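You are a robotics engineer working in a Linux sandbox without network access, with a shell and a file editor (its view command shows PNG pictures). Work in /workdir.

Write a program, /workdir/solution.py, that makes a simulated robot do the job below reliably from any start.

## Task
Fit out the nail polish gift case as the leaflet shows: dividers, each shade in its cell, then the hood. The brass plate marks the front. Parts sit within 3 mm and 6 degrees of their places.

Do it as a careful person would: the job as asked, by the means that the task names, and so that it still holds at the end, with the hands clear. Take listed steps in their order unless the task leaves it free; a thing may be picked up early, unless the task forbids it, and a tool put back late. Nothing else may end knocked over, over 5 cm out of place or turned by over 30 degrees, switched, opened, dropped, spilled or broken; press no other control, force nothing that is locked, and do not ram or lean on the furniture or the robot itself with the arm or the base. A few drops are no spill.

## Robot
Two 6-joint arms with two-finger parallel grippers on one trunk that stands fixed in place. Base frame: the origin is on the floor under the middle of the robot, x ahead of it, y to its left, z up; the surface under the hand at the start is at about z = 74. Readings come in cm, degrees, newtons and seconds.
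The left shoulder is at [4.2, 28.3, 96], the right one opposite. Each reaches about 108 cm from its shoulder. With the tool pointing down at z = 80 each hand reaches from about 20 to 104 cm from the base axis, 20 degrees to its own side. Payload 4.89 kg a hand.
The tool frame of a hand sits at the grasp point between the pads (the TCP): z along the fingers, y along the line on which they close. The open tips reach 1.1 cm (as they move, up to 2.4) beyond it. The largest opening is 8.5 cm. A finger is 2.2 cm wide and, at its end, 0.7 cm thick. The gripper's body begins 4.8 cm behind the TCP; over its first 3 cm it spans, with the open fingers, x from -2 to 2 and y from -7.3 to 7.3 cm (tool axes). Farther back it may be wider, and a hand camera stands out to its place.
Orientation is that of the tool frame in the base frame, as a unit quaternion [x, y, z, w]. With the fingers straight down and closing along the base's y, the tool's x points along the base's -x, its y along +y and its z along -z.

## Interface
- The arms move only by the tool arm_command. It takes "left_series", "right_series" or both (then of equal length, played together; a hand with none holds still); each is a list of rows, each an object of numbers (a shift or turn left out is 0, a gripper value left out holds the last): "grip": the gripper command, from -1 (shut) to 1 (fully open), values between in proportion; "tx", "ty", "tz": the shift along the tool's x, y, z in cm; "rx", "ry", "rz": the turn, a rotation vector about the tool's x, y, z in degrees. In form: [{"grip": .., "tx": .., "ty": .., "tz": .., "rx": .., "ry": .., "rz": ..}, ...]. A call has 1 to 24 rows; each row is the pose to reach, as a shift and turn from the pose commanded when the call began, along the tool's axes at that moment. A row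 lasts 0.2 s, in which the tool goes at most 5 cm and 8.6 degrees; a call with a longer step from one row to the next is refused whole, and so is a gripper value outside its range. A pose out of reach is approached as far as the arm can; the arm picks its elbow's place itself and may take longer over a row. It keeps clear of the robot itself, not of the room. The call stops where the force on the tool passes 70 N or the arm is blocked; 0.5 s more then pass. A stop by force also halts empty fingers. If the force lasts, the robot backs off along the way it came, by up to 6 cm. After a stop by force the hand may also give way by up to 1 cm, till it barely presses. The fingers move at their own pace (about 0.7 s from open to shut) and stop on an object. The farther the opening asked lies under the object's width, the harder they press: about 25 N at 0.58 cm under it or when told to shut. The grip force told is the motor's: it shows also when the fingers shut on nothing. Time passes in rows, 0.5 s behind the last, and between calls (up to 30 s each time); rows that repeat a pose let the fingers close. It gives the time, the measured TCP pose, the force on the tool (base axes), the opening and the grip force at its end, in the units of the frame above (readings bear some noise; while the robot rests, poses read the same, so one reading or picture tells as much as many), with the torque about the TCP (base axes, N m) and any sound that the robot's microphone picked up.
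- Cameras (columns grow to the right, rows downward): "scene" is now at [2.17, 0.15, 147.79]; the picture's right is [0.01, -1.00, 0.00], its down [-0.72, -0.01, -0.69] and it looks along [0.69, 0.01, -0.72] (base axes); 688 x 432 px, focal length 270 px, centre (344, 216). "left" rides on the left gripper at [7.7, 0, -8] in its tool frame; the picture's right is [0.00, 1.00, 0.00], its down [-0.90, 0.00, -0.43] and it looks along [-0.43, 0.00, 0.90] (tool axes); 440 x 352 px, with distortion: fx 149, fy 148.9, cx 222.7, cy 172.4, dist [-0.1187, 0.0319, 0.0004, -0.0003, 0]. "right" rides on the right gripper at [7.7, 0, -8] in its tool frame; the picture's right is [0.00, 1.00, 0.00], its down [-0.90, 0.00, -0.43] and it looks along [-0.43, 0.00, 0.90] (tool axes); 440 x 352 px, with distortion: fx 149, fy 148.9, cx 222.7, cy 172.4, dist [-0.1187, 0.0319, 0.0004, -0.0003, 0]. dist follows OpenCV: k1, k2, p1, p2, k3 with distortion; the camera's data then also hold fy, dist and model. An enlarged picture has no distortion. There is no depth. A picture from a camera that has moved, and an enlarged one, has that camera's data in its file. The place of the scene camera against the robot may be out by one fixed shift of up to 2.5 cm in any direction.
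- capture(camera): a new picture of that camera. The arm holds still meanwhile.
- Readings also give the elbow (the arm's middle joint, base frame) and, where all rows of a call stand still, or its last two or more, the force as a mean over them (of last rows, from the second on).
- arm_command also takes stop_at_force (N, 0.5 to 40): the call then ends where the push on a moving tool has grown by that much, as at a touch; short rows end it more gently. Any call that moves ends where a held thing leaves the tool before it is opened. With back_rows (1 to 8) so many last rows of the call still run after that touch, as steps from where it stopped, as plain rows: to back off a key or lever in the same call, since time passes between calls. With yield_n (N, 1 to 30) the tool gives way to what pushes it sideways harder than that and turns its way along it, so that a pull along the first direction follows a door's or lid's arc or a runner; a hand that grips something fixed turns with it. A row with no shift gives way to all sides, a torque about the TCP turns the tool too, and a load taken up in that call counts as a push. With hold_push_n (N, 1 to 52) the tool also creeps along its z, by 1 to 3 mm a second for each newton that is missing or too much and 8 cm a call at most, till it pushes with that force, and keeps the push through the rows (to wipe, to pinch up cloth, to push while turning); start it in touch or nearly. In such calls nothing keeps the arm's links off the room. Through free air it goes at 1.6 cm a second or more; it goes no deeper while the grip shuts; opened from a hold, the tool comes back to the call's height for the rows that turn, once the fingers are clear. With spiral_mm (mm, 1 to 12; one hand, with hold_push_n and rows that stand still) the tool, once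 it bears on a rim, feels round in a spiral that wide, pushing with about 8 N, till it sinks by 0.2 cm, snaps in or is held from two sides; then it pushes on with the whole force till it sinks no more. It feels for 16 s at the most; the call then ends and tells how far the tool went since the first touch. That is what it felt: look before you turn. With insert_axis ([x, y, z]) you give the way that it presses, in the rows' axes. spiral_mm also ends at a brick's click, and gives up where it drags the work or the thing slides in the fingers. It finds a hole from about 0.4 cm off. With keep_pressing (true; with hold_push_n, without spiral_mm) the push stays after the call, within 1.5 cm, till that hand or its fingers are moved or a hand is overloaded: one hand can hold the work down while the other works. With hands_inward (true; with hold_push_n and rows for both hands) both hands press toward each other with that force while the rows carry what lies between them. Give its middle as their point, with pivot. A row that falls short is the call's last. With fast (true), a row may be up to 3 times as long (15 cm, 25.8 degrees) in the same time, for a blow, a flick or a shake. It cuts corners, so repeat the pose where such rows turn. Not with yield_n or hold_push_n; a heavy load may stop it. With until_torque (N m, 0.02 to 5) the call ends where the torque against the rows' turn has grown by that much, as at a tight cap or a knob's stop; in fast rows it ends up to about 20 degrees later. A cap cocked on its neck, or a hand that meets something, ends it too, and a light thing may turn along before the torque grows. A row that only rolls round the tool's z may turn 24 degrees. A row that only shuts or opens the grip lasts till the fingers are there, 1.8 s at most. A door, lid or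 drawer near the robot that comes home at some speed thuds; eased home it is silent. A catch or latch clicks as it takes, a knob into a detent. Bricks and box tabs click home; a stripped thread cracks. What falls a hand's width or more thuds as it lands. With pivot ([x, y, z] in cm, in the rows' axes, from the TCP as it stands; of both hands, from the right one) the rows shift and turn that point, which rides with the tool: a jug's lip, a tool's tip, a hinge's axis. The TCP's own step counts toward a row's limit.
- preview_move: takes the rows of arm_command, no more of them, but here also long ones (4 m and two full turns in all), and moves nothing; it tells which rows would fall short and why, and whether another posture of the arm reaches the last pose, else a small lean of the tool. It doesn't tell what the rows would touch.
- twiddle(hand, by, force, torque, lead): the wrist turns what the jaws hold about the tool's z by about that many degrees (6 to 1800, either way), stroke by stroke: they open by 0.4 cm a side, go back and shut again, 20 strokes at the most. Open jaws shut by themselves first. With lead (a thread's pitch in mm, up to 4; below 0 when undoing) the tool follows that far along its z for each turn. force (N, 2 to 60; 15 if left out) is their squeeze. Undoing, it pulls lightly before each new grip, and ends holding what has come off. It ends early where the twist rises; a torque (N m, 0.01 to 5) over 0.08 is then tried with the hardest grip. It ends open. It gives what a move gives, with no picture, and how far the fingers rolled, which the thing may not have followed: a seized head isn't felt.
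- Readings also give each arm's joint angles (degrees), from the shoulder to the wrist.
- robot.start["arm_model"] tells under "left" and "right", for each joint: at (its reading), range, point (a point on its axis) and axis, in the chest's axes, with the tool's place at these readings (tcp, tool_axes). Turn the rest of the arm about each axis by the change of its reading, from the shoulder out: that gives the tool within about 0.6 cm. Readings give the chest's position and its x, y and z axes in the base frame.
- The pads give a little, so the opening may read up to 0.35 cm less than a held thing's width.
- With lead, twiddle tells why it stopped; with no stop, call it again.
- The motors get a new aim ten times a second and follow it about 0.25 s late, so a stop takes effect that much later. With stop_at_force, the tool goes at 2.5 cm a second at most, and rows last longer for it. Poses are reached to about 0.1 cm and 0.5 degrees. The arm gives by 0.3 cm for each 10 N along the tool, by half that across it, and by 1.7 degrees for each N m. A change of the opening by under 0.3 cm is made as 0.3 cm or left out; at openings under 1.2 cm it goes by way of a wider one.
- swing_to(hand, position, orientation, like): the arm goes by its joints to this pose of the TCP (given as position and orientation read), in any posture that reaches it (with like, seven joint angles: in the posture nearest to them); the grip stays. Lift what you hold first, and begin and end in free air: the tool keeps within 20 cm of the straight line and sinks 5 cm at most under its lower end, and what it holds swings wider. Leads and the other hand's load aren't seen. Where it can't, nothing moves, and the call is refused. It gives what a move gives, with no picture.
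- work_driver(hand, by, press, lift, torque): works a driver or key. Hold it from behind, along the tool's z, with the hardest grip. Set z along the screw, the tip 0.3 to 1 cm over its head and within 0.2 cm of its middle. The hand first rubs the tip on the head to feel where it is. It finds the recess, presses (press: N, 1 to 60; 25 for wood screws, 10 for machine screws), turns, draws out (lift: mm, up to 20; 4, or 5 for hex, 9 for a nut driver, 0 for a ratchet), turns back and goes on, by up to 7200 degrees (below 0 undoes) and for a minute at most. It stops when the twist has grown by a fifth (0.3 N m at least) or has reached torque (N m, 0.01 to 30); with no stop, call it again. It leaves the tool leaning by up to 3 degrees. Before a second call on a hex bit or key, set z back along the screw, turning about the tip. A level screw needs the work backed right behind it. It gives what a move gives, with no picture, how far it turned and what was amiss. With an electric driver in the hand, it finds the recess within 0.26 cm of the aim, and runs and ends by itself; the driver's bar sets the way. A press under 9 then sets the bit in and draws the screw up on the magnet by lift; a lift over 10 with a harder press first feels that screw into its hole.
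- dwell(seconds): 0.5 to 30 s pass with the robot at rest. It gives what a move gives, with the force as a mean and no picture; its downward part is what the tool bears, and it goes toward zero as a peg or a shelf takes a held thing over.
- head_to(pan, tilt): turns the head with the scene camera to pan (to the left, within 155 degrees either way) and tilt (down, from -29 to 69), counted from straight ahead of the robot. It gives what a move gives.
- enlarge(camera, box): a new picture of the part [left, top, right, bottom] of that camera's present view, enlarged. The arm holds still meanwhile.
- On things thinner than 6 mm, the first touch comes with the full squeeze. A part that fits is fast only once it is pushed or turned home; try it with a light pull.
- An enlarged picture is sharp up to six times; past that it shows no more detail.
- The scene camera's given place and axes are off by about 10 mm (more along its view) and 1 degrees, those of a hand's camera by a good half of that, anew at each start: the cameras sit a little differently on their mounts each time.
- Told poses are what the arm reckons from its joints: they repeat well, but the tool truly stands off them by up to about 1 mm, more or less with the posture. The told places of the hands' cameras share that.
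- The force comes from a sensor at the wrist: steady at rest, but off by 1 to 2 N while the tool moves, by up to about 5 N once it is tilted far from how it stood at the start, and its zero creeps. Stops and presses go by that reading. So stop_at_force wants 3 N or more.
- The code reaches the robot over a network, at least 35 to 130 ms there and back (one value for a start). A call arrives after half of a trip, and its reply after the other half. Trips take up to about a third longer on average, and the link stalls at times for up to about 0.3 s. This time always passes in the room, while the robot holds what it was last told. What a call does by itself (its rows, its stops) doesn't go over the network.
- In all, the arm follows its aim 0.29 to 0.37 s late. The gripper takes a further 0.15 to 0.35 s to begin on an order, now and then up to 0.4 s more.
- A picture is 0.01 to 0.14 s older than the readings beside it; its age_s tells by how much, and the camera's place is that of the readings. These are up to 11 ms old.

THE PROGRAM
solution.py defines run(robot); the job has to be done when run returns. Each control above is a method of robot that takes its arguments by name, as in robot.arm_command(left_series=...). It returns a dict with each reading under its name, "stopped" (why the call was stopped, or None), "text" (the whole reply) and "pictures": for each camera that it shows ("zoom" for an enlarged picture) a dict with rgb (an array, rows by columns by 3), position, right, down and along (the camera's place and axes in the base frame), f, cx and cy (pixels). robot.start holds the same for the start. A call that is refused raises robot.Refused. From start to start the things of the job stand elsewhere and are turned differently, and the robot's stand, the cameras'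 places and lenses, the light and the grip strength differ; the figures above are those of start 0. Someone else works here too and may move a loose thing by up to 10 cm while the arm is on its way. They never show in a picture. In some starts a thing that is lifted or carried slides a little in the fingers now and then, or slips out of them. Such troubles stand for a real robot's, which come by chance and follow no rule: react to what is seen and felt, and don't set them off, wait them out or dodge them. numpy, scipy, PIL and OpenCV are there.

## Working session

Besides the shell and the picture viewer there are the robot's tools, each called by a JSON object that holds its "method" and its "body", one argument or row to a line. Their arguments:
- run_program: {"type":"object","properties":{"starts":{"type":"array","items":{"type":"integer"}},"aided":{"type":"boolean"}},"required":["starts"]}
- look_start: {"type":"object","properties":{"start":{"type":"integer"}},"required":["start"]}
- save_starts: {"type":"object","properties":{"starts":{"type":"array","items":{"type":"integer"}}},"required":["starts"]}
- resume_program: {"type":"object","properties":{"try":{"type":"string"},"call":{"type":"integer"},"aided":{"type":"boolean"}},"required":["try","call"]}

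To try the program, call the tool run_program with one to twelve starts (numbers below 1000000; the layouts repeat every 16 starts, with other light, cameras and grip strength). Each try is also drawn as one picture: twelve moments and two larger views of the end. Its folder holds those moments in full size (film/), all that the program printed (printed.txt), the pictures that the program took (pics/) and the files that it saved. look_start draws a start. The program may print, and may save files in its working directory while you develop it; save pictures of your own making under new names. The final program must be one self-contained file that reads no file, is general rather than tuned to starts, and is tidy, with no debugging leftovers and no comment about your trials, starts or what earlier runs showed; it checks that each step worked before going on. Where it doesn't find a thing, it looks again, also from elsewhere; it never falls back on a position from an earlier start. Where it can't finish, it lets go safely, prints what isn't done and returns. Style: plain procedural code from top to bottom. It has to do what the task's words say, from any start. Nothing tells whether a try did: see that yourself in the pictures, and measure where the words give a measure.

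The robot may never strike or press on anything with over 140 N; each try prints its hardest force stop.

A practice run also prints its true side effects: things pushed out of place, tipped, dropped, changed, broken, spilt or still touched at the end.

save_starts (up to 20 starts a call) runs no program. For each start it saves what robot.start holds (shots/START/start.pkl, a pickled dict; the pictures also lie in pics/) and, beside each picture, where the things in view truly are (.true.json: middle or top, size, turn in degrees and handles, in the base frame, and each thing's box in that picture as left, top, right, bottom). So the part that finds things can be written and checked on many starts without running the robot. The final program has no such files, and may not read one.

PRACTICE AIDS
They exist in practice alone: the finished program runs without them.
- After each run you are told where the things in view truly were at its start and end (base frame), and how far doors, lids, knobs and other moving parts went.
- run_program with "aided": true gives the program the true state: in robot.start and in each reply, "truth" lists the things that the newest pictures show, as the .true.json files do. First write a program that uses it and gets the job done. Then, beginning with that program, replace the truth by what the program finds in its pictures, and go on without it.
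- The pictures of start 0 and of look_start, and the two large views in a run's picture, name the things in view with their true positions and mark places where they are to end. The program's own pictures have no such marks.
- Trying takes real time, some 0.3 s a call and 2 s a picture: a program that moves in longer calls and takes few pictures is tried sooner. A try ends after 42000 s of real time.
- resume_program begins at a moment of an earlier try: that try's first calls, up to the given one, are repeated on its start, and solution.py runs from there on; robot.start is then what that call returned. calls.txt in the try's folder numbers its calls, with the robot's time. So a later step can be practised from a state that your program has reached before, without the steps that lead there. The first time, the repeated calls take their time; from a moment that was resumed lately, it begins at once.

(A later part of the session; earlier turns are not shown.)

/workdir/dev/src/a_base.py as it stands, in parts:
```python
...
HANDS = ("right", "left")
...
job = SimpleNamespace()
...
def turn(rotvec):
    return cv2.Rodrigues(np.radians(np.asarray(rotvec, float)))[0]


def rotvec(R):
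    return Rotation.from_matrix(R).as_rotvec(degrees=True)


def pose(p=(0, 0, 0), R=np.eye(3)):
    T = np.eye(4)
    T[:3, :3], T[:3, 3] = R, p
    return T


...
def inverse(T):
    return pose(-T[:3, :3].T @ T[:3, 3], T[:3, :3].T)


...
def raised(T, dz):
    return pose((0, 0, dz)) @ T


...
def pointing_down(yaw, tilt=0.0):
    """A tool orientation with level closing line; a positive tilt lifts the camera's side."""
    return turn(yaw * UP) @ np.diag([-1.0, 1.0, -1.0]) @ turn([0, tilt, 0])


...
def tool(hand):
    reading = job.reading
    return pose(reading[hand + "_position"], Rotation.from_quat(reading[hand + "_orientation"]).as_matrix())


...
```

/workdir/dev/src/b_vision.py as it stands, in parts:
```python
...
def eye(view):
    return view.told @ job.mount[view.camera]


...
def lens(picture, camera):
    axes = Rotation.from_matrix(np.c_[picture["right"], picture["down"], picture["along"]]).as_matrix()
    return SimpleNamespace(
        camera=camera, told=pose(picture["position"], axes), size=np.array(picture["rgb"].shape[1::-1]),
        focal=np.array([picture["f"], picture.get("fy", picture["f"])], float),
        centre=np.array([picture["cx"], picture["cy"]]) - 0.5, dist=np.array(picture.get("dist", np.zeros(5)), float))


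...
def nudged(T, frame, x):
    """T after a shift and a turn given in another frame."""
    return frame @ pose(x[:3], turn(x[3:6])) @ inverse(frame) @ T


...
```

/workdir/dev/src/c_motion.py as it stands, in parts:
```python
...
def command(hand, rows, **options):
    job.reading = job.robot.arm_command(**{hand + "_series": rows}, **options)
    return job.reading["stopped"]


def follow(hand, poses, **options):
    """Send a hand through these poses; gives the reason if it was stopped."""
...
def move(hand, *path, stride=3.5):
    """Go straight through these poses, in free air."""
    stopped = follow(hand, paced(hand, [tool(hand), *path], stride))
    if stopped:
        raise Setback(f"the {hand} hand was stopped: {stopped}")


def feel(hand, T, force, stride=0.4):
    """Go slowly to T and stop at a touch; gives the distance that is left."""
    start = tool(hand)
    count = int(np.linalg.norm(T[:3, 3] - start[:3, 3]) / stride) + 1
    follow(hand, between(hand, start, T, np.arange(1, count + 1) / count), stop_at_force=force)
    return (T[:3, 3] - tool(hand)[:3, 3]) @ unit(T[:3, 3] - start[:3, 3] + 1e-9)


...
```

```bash
cd /workdir && cat dev/src/c_motion.py && cat dev/t_base.py && cat dev/t1.py && cat dev/mont.py && cat solution.py
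```

```text
# ------------------------------------------------------------------ moving

SAFE_HEIGHT = 9.8


def command(hand, rows, **options):
    job.reading = job.robot.arm_command(**{hand + "_series": rows}, **options)
    return job.reading["stopped"]


def follow(hand, poses, **options):
    """Send a hand through these poses; gives the reason if it was stopped."""
    origin = tool(hand)
    for first in range(0, len(poses), 21):
        rows = []
        for T in poses[first:first + 21]:
            step = inverse(origin) @ T
            rows.append(dict(zip(("tx", "ty", "tz", "rx", "ry", "rz"), map(float, np.r_[step[:3, 3], rotvec(step[:3, :3])]))))
        if command(hand, rows, **options):
            return job.reading["stopped"]
        origin = T
    return None


def unwound_yaw(hand, T):
    """The tool's yaw, counted so that turning from one such yaw to another stays in the wrist's range."""
    _, heading, roll, _ = arm_shape(hand, T)
    return heading + roll + wrap(yaw_of(T) - heading - roll)


def between(hand, A, B, shares):
    yaw_a, yaw_b = unwound_yaw(hand, A), unwound_yaw(hand, B)
    lean = turn(-yaw_a * UP) @ A[:3, :3]
    change = rotvec(lean.T @ turn(-yaw_b * UP) @ B[:3, :3])
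    return [pose(A[:3, 3] + s * (B[:3, 3] - A[:3, 3]), turn((yaw_a + s * (yaw_b - yaw_a)) * UP) @ lean @ turn(s * change))
            for s in shares]


def paced(hand, path, stride):
    """Rows along a path of poses that start and end gently and keep within a row's limits."""
    effort = [max(np.linalg.norm(B[:3, 3] - A[:3, 3]) / stride,
                  (abs(unwound_yaw(hand, B) - unwound_yaw(hand, A)) if angle_between(A, B) > 90 else angle_between(A, B)) / 7.5,
                  1e-3) for A, B in zip(path, path[1:])]
    total = np.r_[0, np.cumsum(effort)]
    count = int(total[-1] + 2.5) if total[-1] > 0.5 else 1
    speed = np.minimum(np.minimum(np.arange(1, count + 1), np.arange(count, 0, -1)) / 2.5, 1)
    rows = []
    for mark in np.cumsum(speed) / speed.sum() * total[-1]:
        i = min(np.searchsorted(total, mark, side="right") - 1, len(effort) - 1)
        rows += between(hand, path[i], path[i + 1], [(mark - total[i]) / effort[i]])
    return rows


def move(hand, *path, stride=3.5):
    """Go straight through these poses, in free air."""
    stopped = follow(hand, paced(hand, [tool(hand), *path], stride))
    if stopped:
        raise Setback(f"the {hand} hand was stopped: {stopped}")


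def feel(hand, T, force, stride=0.4):
    """Go slowly to T and stop at a touch; gives the distance that is left."""
    start = tool(hand)
    count = int(np.linalg.norm(T[:3, 3] - start[:3, 3]) / stride) + 1
    follow(hand, between(hand, start, T, np.arange(1, count + 1) / count), stop_at_force=force)
    return (T[:3, 3] - tool(hand)[:3, 3]) @ unit(T[:3, 3] - start[:3, 3] + 1e-9)


def set_opening(hand, width):
    if abs(opening(hand) - width) > 0.25:
        command(hand, [{"grip": float(np.clip(2 * width / OPEN_WIDTH - 1, -1, 1))}])


def headroom(hand, T):
    """How far the hand at pose T, with its load, is above the height at which it clears all parts."""
    lowest = apply(T, hand_skin(opening(hand))[0])[:, 2].min()
    load = held_by(hand)
    if load:
        lowest = min(lowest, corners(load, T @ inverse(load.grip))[:, 2].min())
    return lowest - job.table - SAFE_HEIGHT


def aloft(hand, T):
    """The nearest pose to T that is above all parts, within reach and clear of the leaflet."""
    T = raised(T, max(0.0, -headroom(hand, T)))
    leaflet = obstacles(skip=[thing for thing in job.things.values() if thing is not job.leaflet])
    for _ in range(40):
        span, heading, _, _ = arm_shape(hand, T)
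        if span < LONGEST_SPAN + 0.1 and clearance(hand, T, opening(hand), leaflet) > 0:
            break
        T = pose(turn(heading * UP) @ [-0.7, 0, 0]) @ T
    return T


def travel(hand, T):
    """Carry the hand over everything to the pose above T; the other hand makes way first."""
    other = HANDS[1 - HANDS.index(hand)]
    if not job.parked[other]:
        park(other)
    job.parked[hand] = False
    cross(hand, T)


def cross(hand, T):
    start, end = aloft(hand, tool(hand)), aloft(hand, T)
    turning = abs(unwound_yaw(hand, end) - unwound_yaw(hand, start))
    count = int(max(np.linalg.norm(end[:3, 3] - start[:3, 3]) / 5, turning / 15, angle_between(start, end) / 15)) + 1
    move(hand, start, *[aloft(hand, P) for P in between(hand, start, end, np.arange(1, count + 1) / count)])


def park(hand):
    """Take the hand out to its own side, clear of the work and of the head camera's view."""
    side = -1 if hand == "right" else 1
    cross(hand, pose((42, 54 * side, job.table + 26), pointing_down(40 * side)))
    job.parked[hand] = True


def viewpoints(hand, target, distances):
    """Reachable poses above the parts from which the hand's camera sees the target clear of the fingers."""
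    leaflet = [(job.leaflet.T @ LEAFLET_LEAN, SOLIDS["leaflet"])]
    poses = []
    for yaw in range(-180, 180, 20):
        for tilt in (-25, 0, 20, 40):
            R = pointing_down(yaw, tilt)
            for along, aside in ((22, 0), (5, 0), (15, 22), (15, -22)):
                ray = R @ unit(np.array([-np.tan(np.radians(along)), np.tan(np.radians(aside)), 1]))
                for distance in distances:
                    T = pose(target - distance * ray - R @ CAMERA_PLACE[:3, 3], R)
                    if (ray[2] < -0.55 and reachable(hand, T) and headroom(hand, T) > 0
                            and clearance(hand, T, opening(hand), leaflet) > 0.5):
                        poses.append(T)
    return poses
import sys,pickle,time
sys.path.insert(0,'/workdir/dev')
from mont import mont
import glob
src=''.join(open(f).read() for f in sorted(glob.glob('/workdir/dev/src/[a-y]_*.py')))
exec(compile(src,'sol','exec'))
np.set_printoptions(suppress=True,linewidth=170,precision=2)
def overlay(view,items,s=1.5,hand=False):
    im=np.clip(view.rgb[:,:,::-1]*150,0,255).astype(np.uint8); im=cv2.resize(im,None,fx=s,fy=s,interpolation=cv2.INTER_CUBIC)
    def dot(p,c):
        if abs(p).max()<5000: cv2.circle(im,tuple(np.round(((p+.5)*s-.5)*16).astype(int)),14,c,-1,cv2.LINE_AA,4)
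    for th,T in items:
        m=edge_marks(view,th,T,0.1)
        for p in project(view,apply(T,outline(view,th,T)[0]))[0]: dot(p,(255,255,0))
        if m:
            for p in m.pixels: dot(p,(0,0,255))
    if hand:
        for b in hand_solids(view.width)[:-2]:
            uv=project(view,apply(view.tool,b[:3]+grid(*[np.linspace(-1,1,5)]*3)*b[3:6]))[0]
            h=cv2.convexHull(np.clip(uv*s,-3000,3000).astype(np.int32)); cv2.polylines(im,[h],True,(0,255,0),1)
    return im
from t_base import *
job.things={}; job.table=74; job.skins={}; job.mount={c:np.eye(4) for c in('right','left','scene')}
for n,k,p in [('case','case','wood'),('hood','hood','brass'),('leaflet','leaflet','paper'),('d','divider','rose'),('c','divider','cream')]+[(s,'bottle',s) for s in SHADES]: add_thing(n,k,p)
job.case,job.hood,job.leaflet=[job.things[n] for n in('case','hood','leaflet')]
for s in (2,5,8,9,10,13):
    L=pickle.load(open(f'/workdir/runs/005_start{s}/log.pkl','rb')); T={t['name'].replace(' polish bottle',''):t for t in L[0][1][::-1]}
    vs={l[0]:make_view(l[1],'scene') for l in L[1:]}; job.leaflet.T=None
    t=time.time(); sc,P=best_spot(vs['leaf'],job.leaflet,grid(np.arange(85,120,1.),np.arange(-35,25,1.),[74]),np.arange(-20,21,4.))
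    q,P2=refine(vs['leaf'],job.leaflet,P,1.5,[2,2,1.5,1,1,10]); job.leaflet.T=P2
    print(s,'leaf',round(sc,2),P[:3,3],yaw_of(P).round(),round(q,2),P2[:3,3],yaw_of(P2).round(),round(time.time()-t,1))
    o=[]
    for n,tn,st,yw in [(x,x,.5,(None,)) for x in SHADES]+[('case','gift case',1,range(0,90,8)),('hood','clear hood',.5,(None,)),('d','pink divider',.5,(90,)),('c','cream divider',.5,(90,))]:
        th=job.things[n]; t=time.time(); sp=grid(np.arange(42,116,st),np.arange(-66,52,st),[foot_height(th)])
        sc,P=max((best_spot(vs[k],th,sp,yw) for k in 'LR'),key=lambda a:a[0])
        sp=sp[np.linalg.norm(sp-P[:3,3],axis=1)>(5 if n!='case' else 10)]; s2=max(best_spot(vs[k],th,sp,yw)[0] for k in 'LR')
        o.append(f"{n} {sc:.2f}/{s2:.2f} {(P[:2,3]-T[tn]['centre'][:2]).round(1)}")
    print('   ',' '.join(o),round(time.time()-t,1))
L=pickle.load(open('/workdir/runs/004_start0/log.pkl','rb')); x=np.load('x_case.npy'); job.mount['right']=pose(x[:3],turn(x[3:6])); ims=[]; job.leaflet.T=None
for l in (L[1],L[3],L[4]):
    job.reading=l[2]; v=make_view(l[3],'right'); print(inverse(v.tool@CAMERA_PLACE)@v.told)
    ims.append(overlay(v,[(job.case,upright(63.45,1.86,74,87.4))],1.3,True))
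cv2.imwrite('a.png',mont(ims,3))
import sys,cv2,numpy as np
def mont(ims,cols,scale=1.0):
    ims=[cv2.resize(i,None,fx=scale,fy=scale,interpolation=cv2.INTER_CUBIC if scale>1 else cv2.INTER_AREA) if scale!=1 else i for i in ims]
    h=max(i.shape[0] for i in ims); w=max(i.shape[1] for i in ims)
    rows=(len(ims)+cols-1)//cols
    o=np.zeros((rows*h,cols*w,3),np.uint8)
    for k,i in enumerate(ims): o[k//cols*h:k//cols*h+i.shape[0],k%cols*w:k%cols*w+i.shape[1]]=i
    return o
if __name__=='__main__':
    out,cols,scale=sys.argv[1],int(sys.argv[2]),float(sys.argv[3])
    cv2.imwrite(out,mont([cv2.imread(f) for f in sys.argv[4:]],cols,scale))
import numpy as np, cv2, pickle, time
from scipy.spatial.transform import Rotation as Rot
LOG=[]
ST={}
def pose(r,h):
    return np.array(r[h+'_position'],float), Rot.from_quat(r[h+'_orientation']).as_matrix()
def down(yaw,tilt=0):
    # yaw 0: tool x along -X
    R0=np.diag([-1.,1,-1])
    return Rot.from_euler('z',yaw,degrees=True).as_matrix()@R0@Rot.from_euler('y',tilt,degrees=True).as_matrix()
def move(robot,h,p,R,grip=None,step=4.0,rot=8.0,**kw):
    for _ in range(6):
        p0,R0=pose(ST['r'],h)
        d=R0.T@(np.array(p,float)-p0); w=Rot.from_matrix(R0.T@R).as_rotvec(degrees=True)
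        n=max(1,int(np.ceil(max(np.linalg.norm(d)/step,np.linalg.norm(w)/rot))))
        rows=[]
        for i in range(1,min(n,24)+1):
            a=i/n
            row=dict(tx=d[0]*a,ty=d[1]*a,tz=d[2]*a,rx=w[0]*a,ry=w[1]*a,rz=w[2]*a)
            if grip is not None: row['grip']=grip
            rows.append({k:float(v) for k,v in row.items()})
        r=robot.arm_command(**{h+'_series':rows},**kw); ST['r']=r
        if r['stopped']: print('stopped',r['stopped'])
        if n<=24 or r['stopped']: break
    return r
def proj(c,P):
    d=np.array(P,float)-c['position']
    z=d@c['along']
    return np.array([c['cx']+c['f']*(d@c['right'])/z, c['cy']+c['f']*(d@c['down'])/z])
def zoom(robot,cam,box,tag=''):
    r=robot.enlarge(camera=cam,box=[int(b) for b in box]); LOG.append((tag,r)); return r
def projd(c,P):
    P=np.atleast_2d(np.array(P,float)); d=P-c['position']
    z=d@c['along']; x=d@c['right']/z; y=d@c['down']/z
    k1,k2,p1,p2,k3=c.get('dist',[0]*5); r2=x*x+y*y; s=1+k1*r2+k2*r2*r2
    return np.c_[c['cx']+c['f']*x*s, c['cy']+c['f']*y*s]
def camnow(robot,h):
    p,R=pose(ST['r'],h); c=dict(robot.start['pictures'][h])
    c['position']=p+R@np.array([7.7,0,-8]); c['right']=R@np.array([0,1.,0]); c['down']=R@np.array([-.902,0,-.432]); c['along']=R@np.array([-.432,0,.902])
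    return c
def shot(robot,h,ctr,half,tag):
    pts=np.array(ctr)+np.array([[a,b,c] for a in(-1,1) for b in(-1,1) for c in(-1,1)])*np.array(half)
    uv=projd(camnow(robot,h),pts)
    lo=np.clip(uv.min(0),0,[430,342]); hi=np.clip(uv.max(0),10,[440,352])
    r=robot.enlarge(camera=h,box=[int(lo[0]),int(lo[1]),int(hi[0]),int(hi[1])])
    LOG.append((tag,h,ST['r'],r['pictures']['zoom'])); return r
def aim(robot,h,tgt,yaw,tilt,dist):
    R=down(yaw,tilt); al=R@np.array([-.432,0,.902])
    p=np.array(tgt)-dist*al-R@np.array([7.7,0,-8])
    r=move(robot,h,p,R); r=robot.dwell(seconds=0.5); ST['r']=r
    print(np.round(p,2),yaw,tilt,r[h+'_position'],np.round(Rot.from_matrix(R.T@pose(r,h)[1]).as_rotvec(degrees=True),2),r[h+'_joint angles'])
    return r
def run(robot):
    ST['r']=robot.start
    T={t['name']:t for t in robot.start['truth']}
    LOG.append(('truth',robot.start['truth']))
    move(robot,'left',[40,55,104],down(40))
    move(robot,'right',[40,-55,104],down(-40))
    ST['r']=r=robot.head_to(pan=-4,tilt=44); print(r['pictures'].keys())
    r=robot.capture(camera='scene'); c=r['pictures']['scene']; LOG.append(('scene',c,r['truth']))
    for tag,ys,xs,zs in (('all',(-62,48),(45,112),(74,82)),('L',(-12,48),(45,112),(74,82)),('R',(-62,-2),(45,112),(74,82)),('leaf',(-32,28),(98,120),(74,102))):
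        uv=projd(c,[[x,y,z] for x in xs for y in ys for z in zs]); lo=np.clip(uv.min(0),0,1000); hi=np.minimum(uv.max(0),[688,432])
        r=robot.enlarge(camera='scene',box=[int(lo[0]),int(lo[1]),int(hi[0]),int(hi[1])]); LOG.append((tag,r['pictures']['zoom'],r['truth']))
    pickle.dump(LOG,open('log.pkl','wb'))
```

View /workdir/start0/pics/000_scene.png

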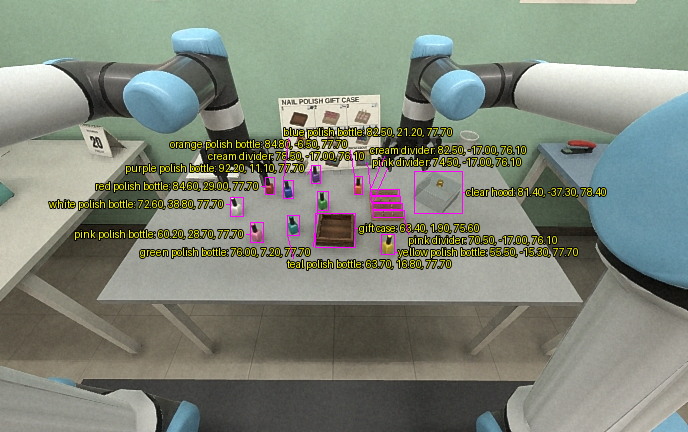

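```bash
cd /workdir && ls runs/* | head -80; python3 - <<'E'
import pickle
s=pickle.load(open('shots/0/start.pkl','rb'))
print(s.keys())
for k,p in s['pictures'].items(): print(k,{a:(b if a!='rgb' else b.shape) for a,b in p.items()})
print(s['arm_model']['right'])
print(s['text'][:1500])
E
cat shots/0/*scene.true.json 2>/dev/null | head -50; ls shots/0
```

```text
runs/002_start0:
calls.txt
film
film.png
log.pkl
pics
printed.txt
solution.py

runs/003_start0:
calls.txt
film
film.png
log.pkl
pics
printed.txt
solution.py

runs/004_start0:
calls.txt
film
film.png
log.pkl
pics
printed.txt
solution.py

runs/005_start10:
calls.txt
film
film.png
log.pkl
pics
printed.txt
solution.py

runs/005_start13:
calls.txt
film
film.png
log.pkl
pics
printed.txt
solution.py

runs/005_start2:
calls.txt
film
film.png
log.pkl
pics
printed.txt
solution.py

runs/005_start5:
calls.txt
film
film.png
log.pkl
pics
printed.txt
solution.py

runs/005_start8:
calls.txt
film
film.png
log.pkl
pics
printed.txt
solution.py

runs/005_start9:
calls.txt
film
film.png
log.pkl
pics
printed.txt
solution.py
dict_keys(['stopped', 'text', 'time_s', 'left_position', 'left_orientation', 'left_wrist_force', 'left_wrist_torque', 'left_width', 'left_gripper_force', 'left_joint angles', 'left_elbow', 'right_position', 'right_orientation', 'right_wrist_force', 'right_wrist_torque', 'right_width', 'right_gripper_force', 'right_joint angles', 'right_elbow', 'chest position', 'chest axes', 'head pan, tilt', 'pictures', 'arm_model'])
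scene {'position': array([  2.17,   0.15, 147.79]), 'right': array([ 0.0142, -0.9999,  0.    ]), 'down': array([-0.7247, -0.0103, -0.689 ]), 'along': array([ 0.6889,  0.0098, -0.7248]), 'f': 270.3, 'cx': 344.0, 'cy': 216.0, 'age_s': 0.051, 'rgb': (432, 688, 3)}
right {'position': array([ 53.86, -17.77, 111.3 ]), 'right': array([ 5.e-04,  1.e+00, -7.e-04]), 'down': array([ 9.019e-01, -2.000e-04,  4.320e-01]), 'along': array([ 4.320e-01, -9.000e-04, -9.019e-01]), 'f': 149.0, 'cx': 222.7, 'cy': 172.4, 'fy': 148.9, 'dist': array([-0.1187,  0.0319,  0.0004, -0.0003,  0.    ]), 'model': 'radial', 'age_s': 0.048, 'rgb': (352, 440, 3)}
left {'position': array([ 43.63,  22.71, 114.28]), 'right': array([ 0.0044,  1.    , -0.0034]), 'down': array([ 0.9014, -0.0025,  0.433 ]), 'along': array([ 0.433 , -0.0049, -0.9014]), 'f': 149.0, 'cx': 222.7, 'cy': 172.4, 'fy': 148.9, 'dist': array([-0.1187,  0.0319,  0.0004, -0.0003,  0.    ]), 'model': 'radial', 'age_s': 0.025, 'rgb': (352, 440, 3)}
{'at': [10.76, 14.93, 0.0, 89.11, 104.04, 90.0, 10.79], 'range': [[-170.0, 170.0], [-95.0, 112.0], [0.0, 0.0], [2.0, 164.0], [-66.0, 273.0], [-170.0, 170.0], [-175.0, 175.0]], 'point': [[6.0, -42.0, 0.0], [3.42, -28.44, 0.0], [3.42, -28.44, 0.0], [16.63, -39.27, 41.07], [53.99, -32.17, 31.56], [51.62, -19.69, 31.56], [61.44, -17.82, 21.56]], 'axis': [[0.0, 0.0, 1.0], [-0.1867, 0.9824, 0.0], [0.0, 0.0, 0.0], [-0.1867, 0.9824, 0.0], [0.1867, -0.9824, 0.0], [-0.9824, -0.1867, 0.0], [0.0, -0.0001, -1.0]], 'slides': [False, False, False, False, False, False, False], 'tcp': [61.44, -17.83, 7.35], 'tool_axes': [[-1.0, 0.0005, 0.0], [0.0005, 1.0, -0.0001], [0.0, -0.0001, -1.0]]}
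time_s: 0.0
left_position: [51.27, 22.68, 106.35]
left_orientation: [0.003, 1.0, -0.002, 0.001]
left_wrist_force: [0.0, 0.0, 0.0]
left_wrist_torque: [0.0, 0.0, 0.0]
left_width: 8.53
left_gripper_force: 0.2
left_joint angles: [7.2, -1.5, 0.0, 103.1, 101.8, 89.8, 7.0]
left_elbow: [4.79, 41.41, 138.5]
right_position: [61.44, -17.84, 103.35]
right_orientation: [0.0, 1.0, 0.0, 0.0]
right_wrist_force: [0.0, 0.0, 0.0]
right_wrist_torque: [0.0, 0.0, 0.0]
right_width: 8.53
right_gripper_force: 0.0
right_joint angles: [10.8, 14.9, 0.0, 89.1, 104.0, 90.0, 10.8]
right_elbow: [16.59, -39.31, 137.1]
chest position: [-0.01, -0.01, 95.98]
chest axes: [[1.0, 0.0, 0.0], [0.0, 1.0, 0.0], [0.0, 0.0, 1.0]]
head pan, tilt: [0.8, 46.5]
pics
start.pkl
```

View /workdir/dev/a.png

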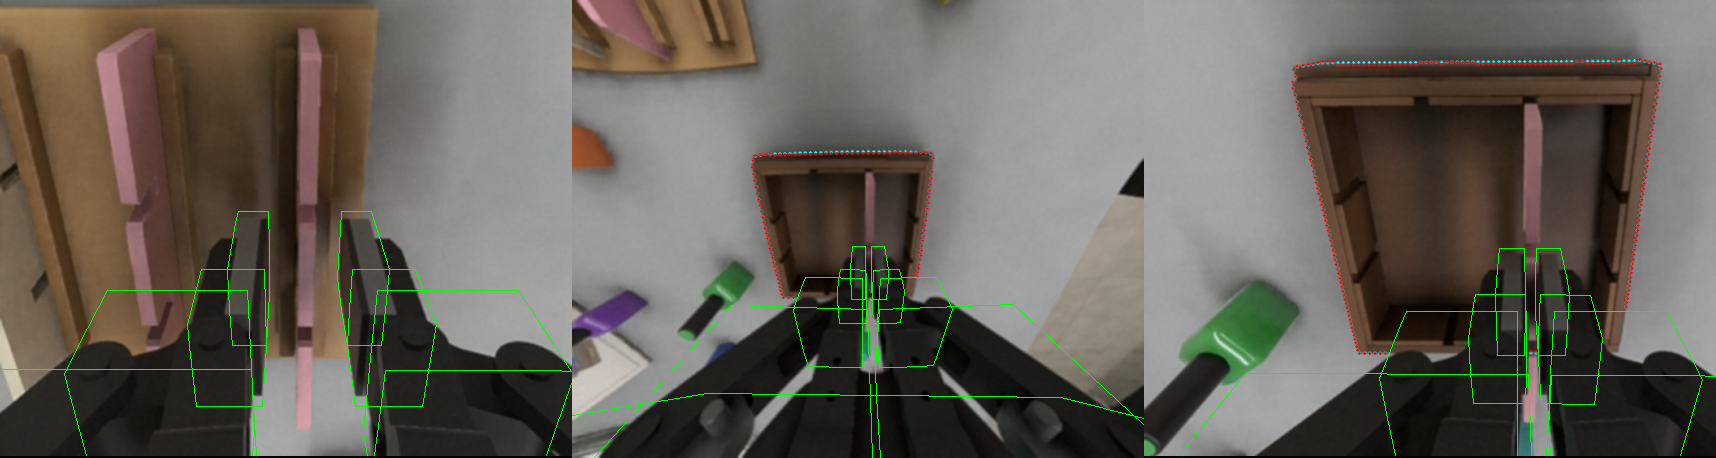

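View /workdir/dev/case.png

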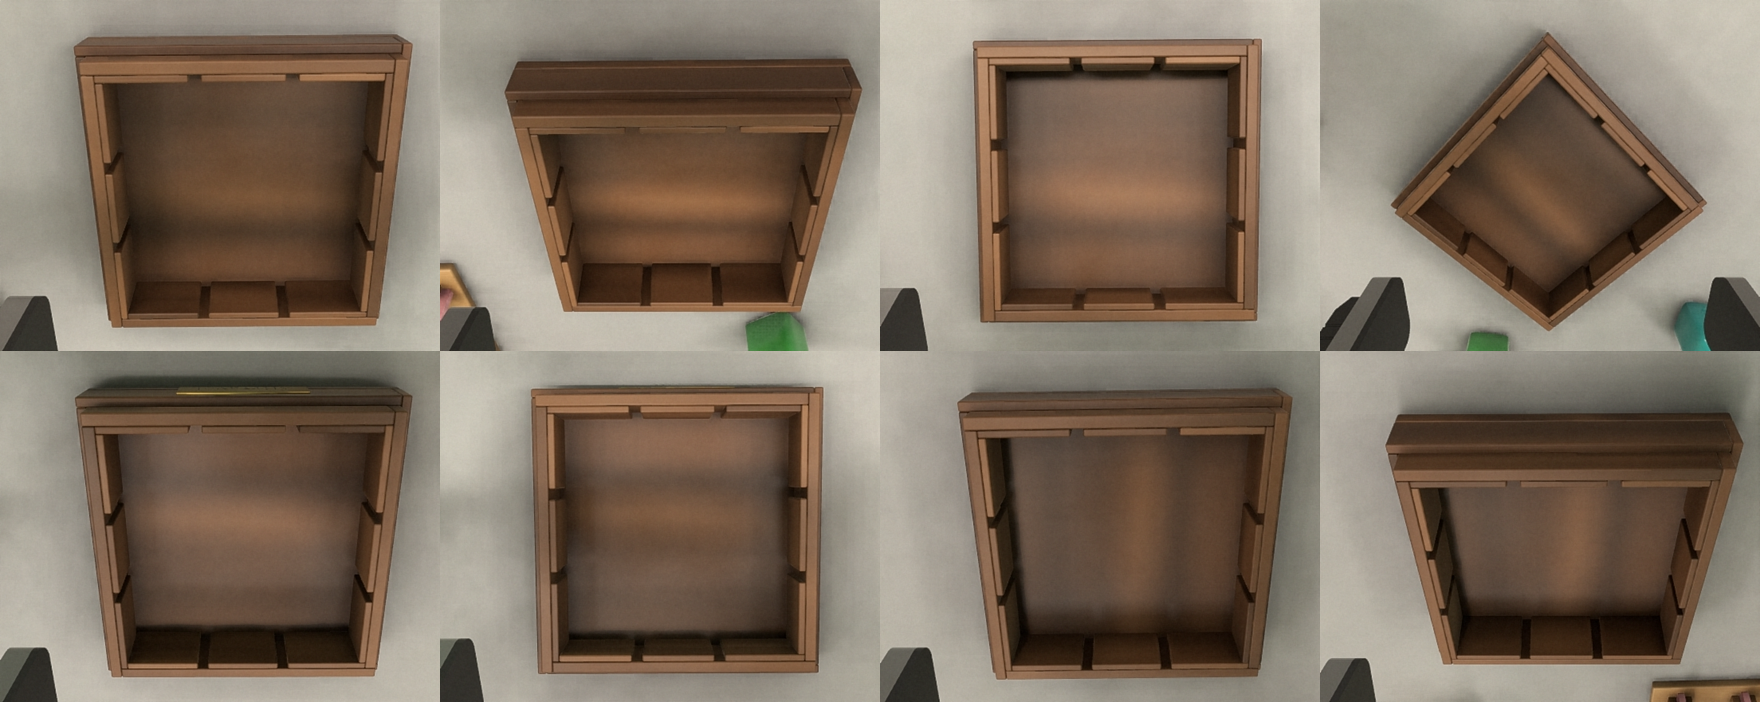

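```bash
cd /workdir && python3 - <<'E'
import re,json,glob
for s in range(16):
    f=glob.glob(f'shots/{s}/pics/*scene*.true.json')
    T=json.load(open(f[0]))
    if isinstance(T,dict): T=T.get('things',T)
    if s==0: print(T[0])
    o=[]
    for t in T:
        n=t['name'].replace(' polish bottle','').replace(' divider','D').replace('gift ','').replace('clear ','')
        c=t['centre']; o.append(f"{n} {c[0]:.0f},{c[1]:.0f}"+(f"/{t['yaw']:.0f}" if n in('case','hood') else ''))
    print(s,' '.join(o))
E
```

```text
{'name': 'gift case', 'centre': [63.4, 1.9, 75.6], 'size': [12.9, 12.9, 3.2], 'yaw': 87.0, 'tilt': 0, 'foot_top_z': [74.0, 77.2], 'box': [315, 213, 355, 247]}
0 case 63,2/87 pinkD 70,-17 pinkD 74,-17 creamD 78,-17 creamD 82,-17 red 85,29 orange 85,-6 yellow 56,-15 pink 60,29 white 73,39 green 76,7 purple 92,11 blue 82,21 teal 64,17 hood 81,-37/-133
1 case 74,-0/-94 pinkD 70,-17 pinkD 74,-17 creamD 78,-17 creamD 82,-17 red 86,8 orange 91,-10 yellow 62,-10 pink 69,17 white 78,23 green 61,21 purple 82,32 blue 84,38 teal 75,30 hood 62,-32/-84
2 case 76,-0/98 pinkD 76,-17 pinkD 80,-17 creamD 84,-17 creamD 88,-17 red 75,14 orange 86,19 yellow 68,-21 pink 90,-2 white 90,9 green 62,16 purple 68,32 blue 77,32 teal 94,25 hood 79,-34/156
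3 case 78,-16/172 pinkD 70,-32 pinkD 74,-32 creamD 78,-32 creamD 82,-32 red 79,1 orange 68,7 yellow 75,10 pink 60,7 white 93,-24 green 61,-13 purple 68,0 blue 83,17 teal 102,5 hood 85,-51/-66
4 case 79,-4/77 pinkD 76,-22 pinkD 80,-22 creamD 84,-22 creamD 88,-22 red 59,3 orange 98,-10 yellow 56,-12 pink 95,24 white 83,11 green 74,10 purple 80,31 blue 94,-25 teal 80,24 hood 75,-43/139
5 case 70,-14/168 pinkD 80,-32 pinkD 84,-32 creamD 88,-32 creamD 92,-32 red 95,8 orange 78,19 yellow 98,2 pink 91,-8 white 87,2 green 82,-9 purple 93,-15 blue 87,16 teal 93,17 hood 67,-38/-161
6 case 84,-8/-11 pinkD 80,-27 pinkD 84,-27 creamD 88,-27 creamD 92,-27 red 59,12 orange 72,18 yellow 74,-26 pink 65,6 white 91,16 green 97,11 purple 100,-9 blue 70,-8 teal 83,4 hood 78,-52/140
7 case 69,-6/119 pinkD 80,-22 pinkD 84,-22 creamD 88,-22 creamD 92,-22 red 102,9 orange 74,24 yellow 91,13 pink 81,20 white 95,24 green 92,-6 purple 86,31 blue 89,2 teal 98,-5 hood 94,-38/109
8 case 80,1/-90 pinkD 76,-17 pinkD 80,-17 creamD 84,-17 creamD 88,-17 red 82,19 orange 78,27 yellow 98,1 pink 63,4 white 97,17 green 90,18 purple 91,3 blue 74,19 teal 69,-7 hood 95,-39/147
9 case 53,-28/100 pinkD 66,-32 pinkD 70,-32 creamD 74,-32 creamD 78,-32 red 62,10 orange 75,17 yellow 68,19 pink 57,-8 white 86,2 green 85,-30 purple 72,-3 blue 76,-12 teal 64,-7 hood 78,-51/-98
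10 case 75,-6/84 pinkD 80,-22 pinkD 84,-22 creamD 88,-22 creamD 92,-22 red 88,-4 orange 80,18 yellow 88,12 pink 106,15 white 78,9 green 94,-10 purple 70,16 blue 94,6 teal 63,20 hood 83,-50/171
11 case 77,-2/-91 pinkD 70,-22 pinkD 74,-22 creamD 78,-22 creamD 82,-22 red 84,19 orange 82,30 yellow 84,8 pink 68,22 white 54,-2 green 61,-2 purple 66,12 blue 92,23 teal 89,-10 hood 78,-43/18
12 case 69,-13/-42 pinkD 80,-32 pinkD 84,-32 creamD 88,-32 creamD 92,-32 red 96,-9 orange 80,14 yellow 97,-18 pink 91,10 white 88,-3 green 74,-28 purple 104,2 blue 84,-22 teal 85,20 hood 86,-49/-52
13 case 92,-10/-12 pinkD 76,-27 pinkD 80,-27 creamD 84,-27 creamD 88,-27 red 64,-12 orange 86,9 yellow 92,14 pink 94,3 white 59,-1 green 75,11 purple 78,-1 blue 94,-22 teal 74,-15 hood 68,-53/117
14 case 64,-6/29 pinkD 70,-27 pinkD 74,-27 creamD 78,-27 creamD 82,-27 red 78,-12 orange 70,26 yellow 79,8 pink 80,1 white 78,14 green 91,-4 purple 89,-12 blue 81,-6 teal 53,9 hood 72,-46/-136
15 case 72,0/-109 pinkD 70,-17 pinkD 74,-17 creamD 78,-17 creamD 82,-17 red 90,4 orange 80,12 yellow 87,-11 pink 58,13 white 84,7 green 70,22 purple 65,15 blue 58,-9 teal 85,20 hood 90,-38/-163
```

```bash
cd /workdir/dev && cat > x_small.py <<'E'

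def run(robot):
    job.robot=robot; job.reading=robot.start; job.things={}; job.table=74.; job.skins={}
    job.shoulder={h:np.array(robot.start['chest position'])+robot.start['arm_model'][h]['point'][0] for h in HANDS}
    np.set_printoptions(suppress=True,precision=3,linewidth=150)
    rng=np.random.default_rng(0); h='right'
    def err(T):
        A=tool(h); return np.r_[A[:3,3]-T[:3,3],rotvec(A[:3,:3]@T[:3,:3].T)]
    for base in (pose((72,-5,92),pointing_down(80)),pose((88,-10,90),pointing_down(-160,25))):
        move(h,base); print('arrive',err(base)); job.reading=robot.dwell(seconds=1); print('dwell',err(base))
        for mode in ('direct','detour','wiggle'):
            E=[]
            for k in range(7):
                T=nudged(base,pose(base[:3,3]),rng.normal(size=6)*[.06,.06,.06,.2,.2,.2])
                D=nudged(T,pose(T[:3,3]),np.array([-.3,.3,.5,1,1,1.5])); D2=nudged(T,pose(T[:3,3]),-.4*np.array([-.3,.3,.5,1,1,1.5]));D3=nudged(T,pose(T[:3,3]),.15*np.array([-.3,.3,.5,1,1,1.5]))
                follow(h,{'direct':[T,T],'detour':[D,D,T,T],'wiggle':[D,D,D2,D2,D3,D3,T,T]}[mode]); E.append(err(T))
            print(mode); print(np.array(E))
        T=raised(tool(h),-3); feel(h,T,5,0.3); print('down',err(T))
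E
cat src/a_base.py src/b_vision.py src/c_motion.py x_small.py > ../solution.py
```

```text
(no output)
```

{"method": "run_program", "body": {
  "starts": [0]
}}

```text
start 0: the program ran to its end; ended at 89 s after 49 calls; force stops 0; side effects: none; picture: runs/006_start0/film.png
truly, at the start (base frame, cm): gift case middle [63.4, 1.9, 75.6], turned 87.0 degrees; pink divider middle [70.5, -17.0, 76.1], turned -90.0 degrees; pink divider middle [74.5, -17.0, 76.1], turned -90.0 degrees; cream divider middle [78.5, -17.0, 76.1], turned -90.0 degrees; cream divider middle [82.5, -17.0, 76.1], turned -90.0 degrees; red polish bottle middle [84.6, 29.0, 77.7], turned 91.0 degrees; orange polish bottle middle [84.8, -6.5, 77.7], turned 173.0 degrees; yellow polish bottle middle [55.5, -15.3, 77.7], turned -153.0 degrees; pink polish bottle middle [60.2, 28.7, 77.7], turned -23.0 degrees; white polish bottle middle [72.6, 38.8, 77.7], turned -17.0 degrees; green polish bottle middle [76.0, 7.2, 77.7], turned 124.0 degrees; purple polish bottle middle [92.2, 11.1, 77.7], turned -153.0 degrees; blue polish bottle middle [82.5, 21.2, 77.7], turned 107.0 degrees; teal polish bottle middle [63.7, 16.8, 77.7], turned 32.0 degrees; clear hood middle [81.4, -37.3, 78.4], turned -133.0 degrees
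truly, at the end (base frame, cm): gift case middle [63.4, 1.9, 75.6], turned 87.0 degrees; pink divider middle [70.5, -17.0, 76.1], turned -90.0 degrees; pink divider middle [74.5, -17.0, 76.1], turned -90.0 degrees; cream divider middle [78.5, -17.0, 76.1], turned -90.0 degrees; cream divider middle [82.5, -17.0, 76.1], turned -90.0 degrees; red polish bottle middle [84.6, 29.0, 77.7], turned 91.0 degrees; orange polish bottle middle [84.8, -6.5, 77.7], turned 173.0 degrees; yellow polish bottle middle [55.5, -15.3, 77.7], turned -153.0 degrees; pink polish bottle middle [60.2, 28.7, 77.7], turned -23.0 degrees; white polish bottle middle [72.6, 38.8, 77.7], turned -17.0 degrees; green polish bottle middle [76.0, 7.2, 77.7], turned 124.0 degrees; purple polish bottle middle [92.2, 11.1, 77.7], turned -153.0 degrees; blue polish bottle middle [82.5, 21.2, 77.7], turned 107.0 degrees; teal polish bottle middle [63.7, 16.8, 77.7], turned 32.0 degrees; clear hood middle [81.4, -37.3, 78.4], turned -133.0 degrees; leaflet middle [108.7, 4.6, 87.3], turned -84.0 degrees
arrive [ 0.     0.01   0.01  -0.06   0.249 -0.227]
dwell [ 0.     0.01   0.    -0.06   0.249 -0.301]
direct
[[-0.008  0.018 -0.028 -0.049 -0.216  0.111]
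 [ 0.012 -0.047  0.062  0.225 -0.198  0.176]
 [ 0.03   0.023 -0.015  0.087  0.358 -0.238]
 [-0.045  0.047  0.038 -0.375 -0.103  0.112]
 [ 0.056 -0.006 -0.045  0.082 -0.143  0.14 ]
 [-0.049  0.013  0.04  -0.168  0.206  0.113]
 [ 0.039  0.008 -0.057  0.158 -0.113 -0.119]]
detour
[[-0.041 -0.067 -0.026  0.003 -0.042 -0.209]
 [-0.028  0.011  0.089  0.343  0.236  0.052]
 [ 0.047  0.046 -0.036 -0.182 -0.247  0.154]
 [-0.014 -0.08   0.016 -0.15  -0.125 -0.088]
 [-0.015  0.011 -0.068  0.219  0.253  0.046]
 [ 0.02   0.017  0.061 -0.087 -0.163 -0.091]
 [ 0.007  0.01  -0.011  0.053  0.163 -0.083]]
wiggle
[[-0.033 -0.018 -0.035  0.05  -0.039  0.256]
 [ 0.007  0.026 -0.034  0.087  0.199 -0.023]
 [-0.02   0.025  0.03  -0.218 -0.22  -0.014]
 [ 0.02   0.024  0.038  0.154 -0.093 -0.102]
 [-0.005 -0.033 -0.035 -0.082  0.264  0.304]
 [-0.022 -0.004 -0.015 -0.219 -0.082  0.112]
 [ 0.003 -0.071  0.065  0.271 -0.135 -0.235]]
down [ 0.02 -0.01 -0.02  0.    0.    0.  ]
arrive [ 0.03   0.02   0.03  -0.01   0.117  0.186]
dwell [0.02  0.03  0.04  0.014 0.122 0.076]
direct
[[-0.015  0.014 -0.036 -0.277 -0.212 -0.007]
 [-0.012 -0.019 -0.029  0.092  0.145 -0.092]
 [ 0.042 -0.004  0.06   0.279 -0.004  0.068]
 [-0.019 -0.008 -0.006 -0.19   0.129 -0.084]
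 [ 0.017 -0.035 -0.069 -0.126 -0.007 -0.055]
 [ 0.002  0.086  0.041  0.251 -0.113 -0.292]
 [ 0.042 -0.026 -0.049 -0.202 -0.049  0.43 ]]
detour
[[-0.079  0.005  0.006  0.049 -0.029 -0.238]
 [-0.017 -0.001  0.038  0.111  0.221  0.05 ]
 [ 0.032  0.013  0.003 -0.309 -0.31  -0.143]
 [ 0.029 -0.023  0.019  0.169 -0.047 -0.039]
 [-0.035  0.003 -0.023 -0.031  0.201  0.123]
 [-0.022  0.025 -0.02   0.059 -0.05   0.128]
 [ 0.022 -0.061  0.03   0.137  0.192 -0.114]]
wiggle
[[-0.018  0.041  0.007 -0.113 -0.208  0.299]
 [-0.02  -0.006  0.032 -0.105  0.276 -0.256]
 [ 0.039  0.009  0.    -0.109 -0.28   0.122]
 [ 0.008 -0.03  -0.048  0.04  -0.167 -0.071]
 [ 0.005  0.011  0.036  0.15  -0.088  0.135]
 [-0.038 -0.009 -0.071  0.164  0.397 -0.178]
 [-0.007  0.047  0.079  0.058  0.071 -0.095]]
down [ 0.04  0.   -0.03  0.    0.    0.  ]
```

```bash
cd /workdir/dev && cat > x_small.py <<'E'

def run(robot):
    job.robot=robot; job.reading=robot.start; job.things={}; job.table=74.; job.skins={}
    job.shoulder={h:np.array(robot.start['chest position'])+robot.start['arm_model'][h]['point'][0] for h in HANDS}
    np.set_printoptions(suppress=True,precision=2,linewidth=150)
    h='right'; C=[tool(h)]
    CT=inverse(tool(h))@lens(robot.start['pictures'][h],h).told
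    def go(tag,*rows,**kw):
        command(h,[dict(zip(("tx","ty","tz","rx","ry","rz"),map(float,r))) for r in rows],**kw)
        C[0]=C[0]@pose(rows[-1][:3],turn(rows[-1][3:]))
        A=tool(h); A[:3,:3]=(lens(robot.capture(camera=h)['pictures'][h],h).told@inverse(CT))[:3,:3]
        e=inverse(C[0])@A; print(tag,np.r_[e[:3,3],rotvec(e[:3,:3])],round(job.reading['time_s'],1))
    z=np.zeros(6); E=np.eye(6)
    go('big',*[np.array([-2,2,2,0,0,5.])*k for k in range(1,6)])
    for k in range(2): go('zero',z)
    for k in range(6): go('y.03',E[1]*.03)
    for k in range(5): go('rz.15',E[5]*.15)
    for k in range(4): go('y out-back',E[1],E[1],z,z)
    for k in range(3): go('rz out-back',E[5]*3,E[5]*3,z,z)
    for k in range(4): go('y+.5',E[1]*.5)
    for k in range(3): go('z+.5',E[2]*.5)
    for k in range(3): go('rz+2',E[5]*2)
    for k in range(3): go('y+.3 guarded',E[1]*.3,stop_at_force=5)
    for k in range(3): go('y+.3 10rows',*[E[1]*.3*min(1,i/5) for i in range(1,11)])
E
cat src/a_base.py src/b_vision.py src/c_motion.py x_small.py > ../solution.py
```

```text
(no output)
```

{"method": "run_program", "body": {
  "starts": [0]
}}

```text
start 0: the program ran to its end; ended at 45 s after 74 calls; force stops 0; side effects: none; picture: runs/007_start0/film.png
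truly, at the start (base frame, cm): gift case middle [63.4, 1.9, 75.6], turned 87.0 degrees; pink divider middle [70.5, -17.0, 76.1], turned -90.0 degrees; pink divider middle [74.5, -17.0, 76.1], turned -90.0 degrees; cream divider middle [78.5, -17.0, 76.1], turned -90.0 degrees; cream divider middle [82.5, -17.0, 76.1], turned -90.0 degrees; red polish bottle middle [84.6, 29.0, 77.7], turned 91.0 degrees; orange polish bottle middle [84.8, -6.5, 77.7], turned 173.0 degrees; yellow polish bottle middle [55.5, -15.3, 77.7], turned -153.0 degrees; pink polish bottle middle [60.2, 28.7, 77.7], turned -23.0 degrees; white polish bottle middle [72.6, 38.8, 77.7], turned -17.0 degrees; green polish bottle middle [76.0, 7.2, 77.7], turned 124.0 degrees; purple polish bottle middle [92.2, 11.1, 77.7], turned -153.0 degrees; blue polish bottle middle [82.5, 21.2, 77.7], turned 107.0 degrees; teal polish bottle middle [63.7, 16.8, 77.7], turned 32.0 degrees; clear hood middle [81.4, -37.3, 78.4], turned -133.0 degrees
truly, at the end (base frame, cm): gift case middle [63.4, 1.9, 75.6], turned 87.0 degrees; pink divider middle [70.5, -17.0, 76.1], turned -90.0 degrees; pink divider middle [74.5, -17.0, 76.1], turned -90.0 degrees; cream divider middle [78.5, -17.0, 76.1], turned -90.0 degrees; cream divider middle [82.5, -17.0, 76.1], turned -90.0 degrees; red polish bottle middle [84.6, 29.0, 77.7], turned 91.0 degrees; orange polish bottle middle [84.8, -6.5, 77.7], turned 173.0 degrees; yellow polish bottle middle [55.5, -15.3, 77.7], turned -153.0 degrees; pink polish bottle middle [60.2, 28.7, 77.7], turned -23.0 degrees; white polish bottle middle [72.6, 38.8, 77.7], turned -17.0 degrees; green polish bottle middle [76.0, 7.2, 77.7], turned 124.0 degrees; purple polish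 bottle middle [92.2, 11.1, 77.7], turned -153.0 degrees; blue polish bottle middle [82.5, 21.2, 77.7], turned 107.0 degrees; teal polish bottle middle [63.7, 16.8, 77.7], turned 32.0 degrees; clear hood middle [81.4, -37.3, 78.4], turned -133.0 degrees; leaflet middle [108.7, 4.6, 87.3], turned -84.0 degrees
big [-0.01 -0.02 -0.02  0.07 -0.23 -0.05] 1.7
zero [-0.02 -0.01  0.   -0.03 -0.28 -0.11] 2.7
zero [-0.01 -0.02  0.   -0.03 -0.28 -0.11] 3.6
y.03 [-0.01 -0.05  0.   -0.03 -0.28 -0.11] 4.5
y.03 [ 0.02  0.02 -0.02 -0.02 -0.25 -0.12] 5.5
y.03 [ 0.02 -0.01 -0.02 -0.03 -0.25 -0.12] 6.4
y.03 [ 0.02 -0.04 -0.02 -0.03 -0.25 -0.12] 7.3
y.03 [ 0.01  0.02 -0.01 -0.02 -0.27 -0.14] 8.3
y.03 [-0.   -0.01 -0.02 -0.02 -0.27 -0.13] 9.2
rz.15 [-0.   -0.01 -0.02 -0.02 -0.27 -0.28] 10.2
rz.15 [-0.   -0.02 -0.02 -0.04 -0.27  0.08] 11.1
rz.15 [-0.   -0.02 -0.02 -0.04 -0.27 -0.07] 12.1
rz.15 [-0.   -0.01 -0.02 -0.04 -0.27 -0.22] 13.0
rz.15 [-0.   -0.02 -0.02 -0.02 -0.28  0.14] 13.9
y out-back [-0.02  0.04  0.01 -0.04 -0.28  0.11] 15.5
y out-back [ 0.02  0.01 -0.02 -0.04 -0.28  0.14] 17.0
y out-back [ 0.05  0.02  0.   -0.04 -0.29  0.12] 18.6
y out-back [ 0.02 -0.    0.   -0.05 -0.29  0.13] 20.1
rz out-back [ 0.01 -0.01  0.   -0.03 -0.29 -0.05] 21.6
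rz out-back [ 0.01 -0.02 -0.01 -0.03 -0.3   0.08] 23.2
rz out-back [ 0.01 -0.02 -0.01  0.04 -0.19  0.  ] 24.7
y+.5 [-0.   -0.04  0.    0.06 -0.17  0.04] 25.6
y+.5 [ 0.02  0.04  0.    0.07 -0.19  0.01] 26.6
y+.5 [ 0.02 -0.02 -0.03  0.05 -0.21  0.02] 27.5
y+.5 [ 0.02  0.02  0.04  0.09 -0.17  0.02] 28.5
z+.5 [ 0.02  0.03  0.04  0.06 -0.16  0.02] 29.4
z+.5 [ 0.01  0.03  0.02  0.03 -0.17  0.02] 30.4
z+.5 [-0.    0.03  0.    0.02 -0.22  0.01] 31.3
rz+2 [-0.    0.03  0.01  0.03 -0.19 -0.26] 32.2
rz+2 [ 0.    0.04  0.01  0.04 -0.2  -0.16] 33.2
rz+2 [ 0.01  0.04  0.01  0.01 -0.19 -0.15] 34.1
y+.3 guarded [ 0.05 -0.01  0.01  0.03 -0.17 -0.18] 35.0
y+.3 guarded [-0.03 -0.05 -0.01  0.04 -0.17 -0.17] 36.0
y+.3 guarded [-0.02  0.04  0.    0.04 -0.2  -0.15] 36.9
y+.3 10rows [ 0.04  0.02  0.01  0.02 -0.18 -0.15] 39.6
y+.3 10rows [-0.02 -0.04  0.    0.03 -0.2  -0.17] 42.4
y+.3 10rows [ 0.04 -0.04 -0.02  0.01 -0.2  -0.17] 45.1
```

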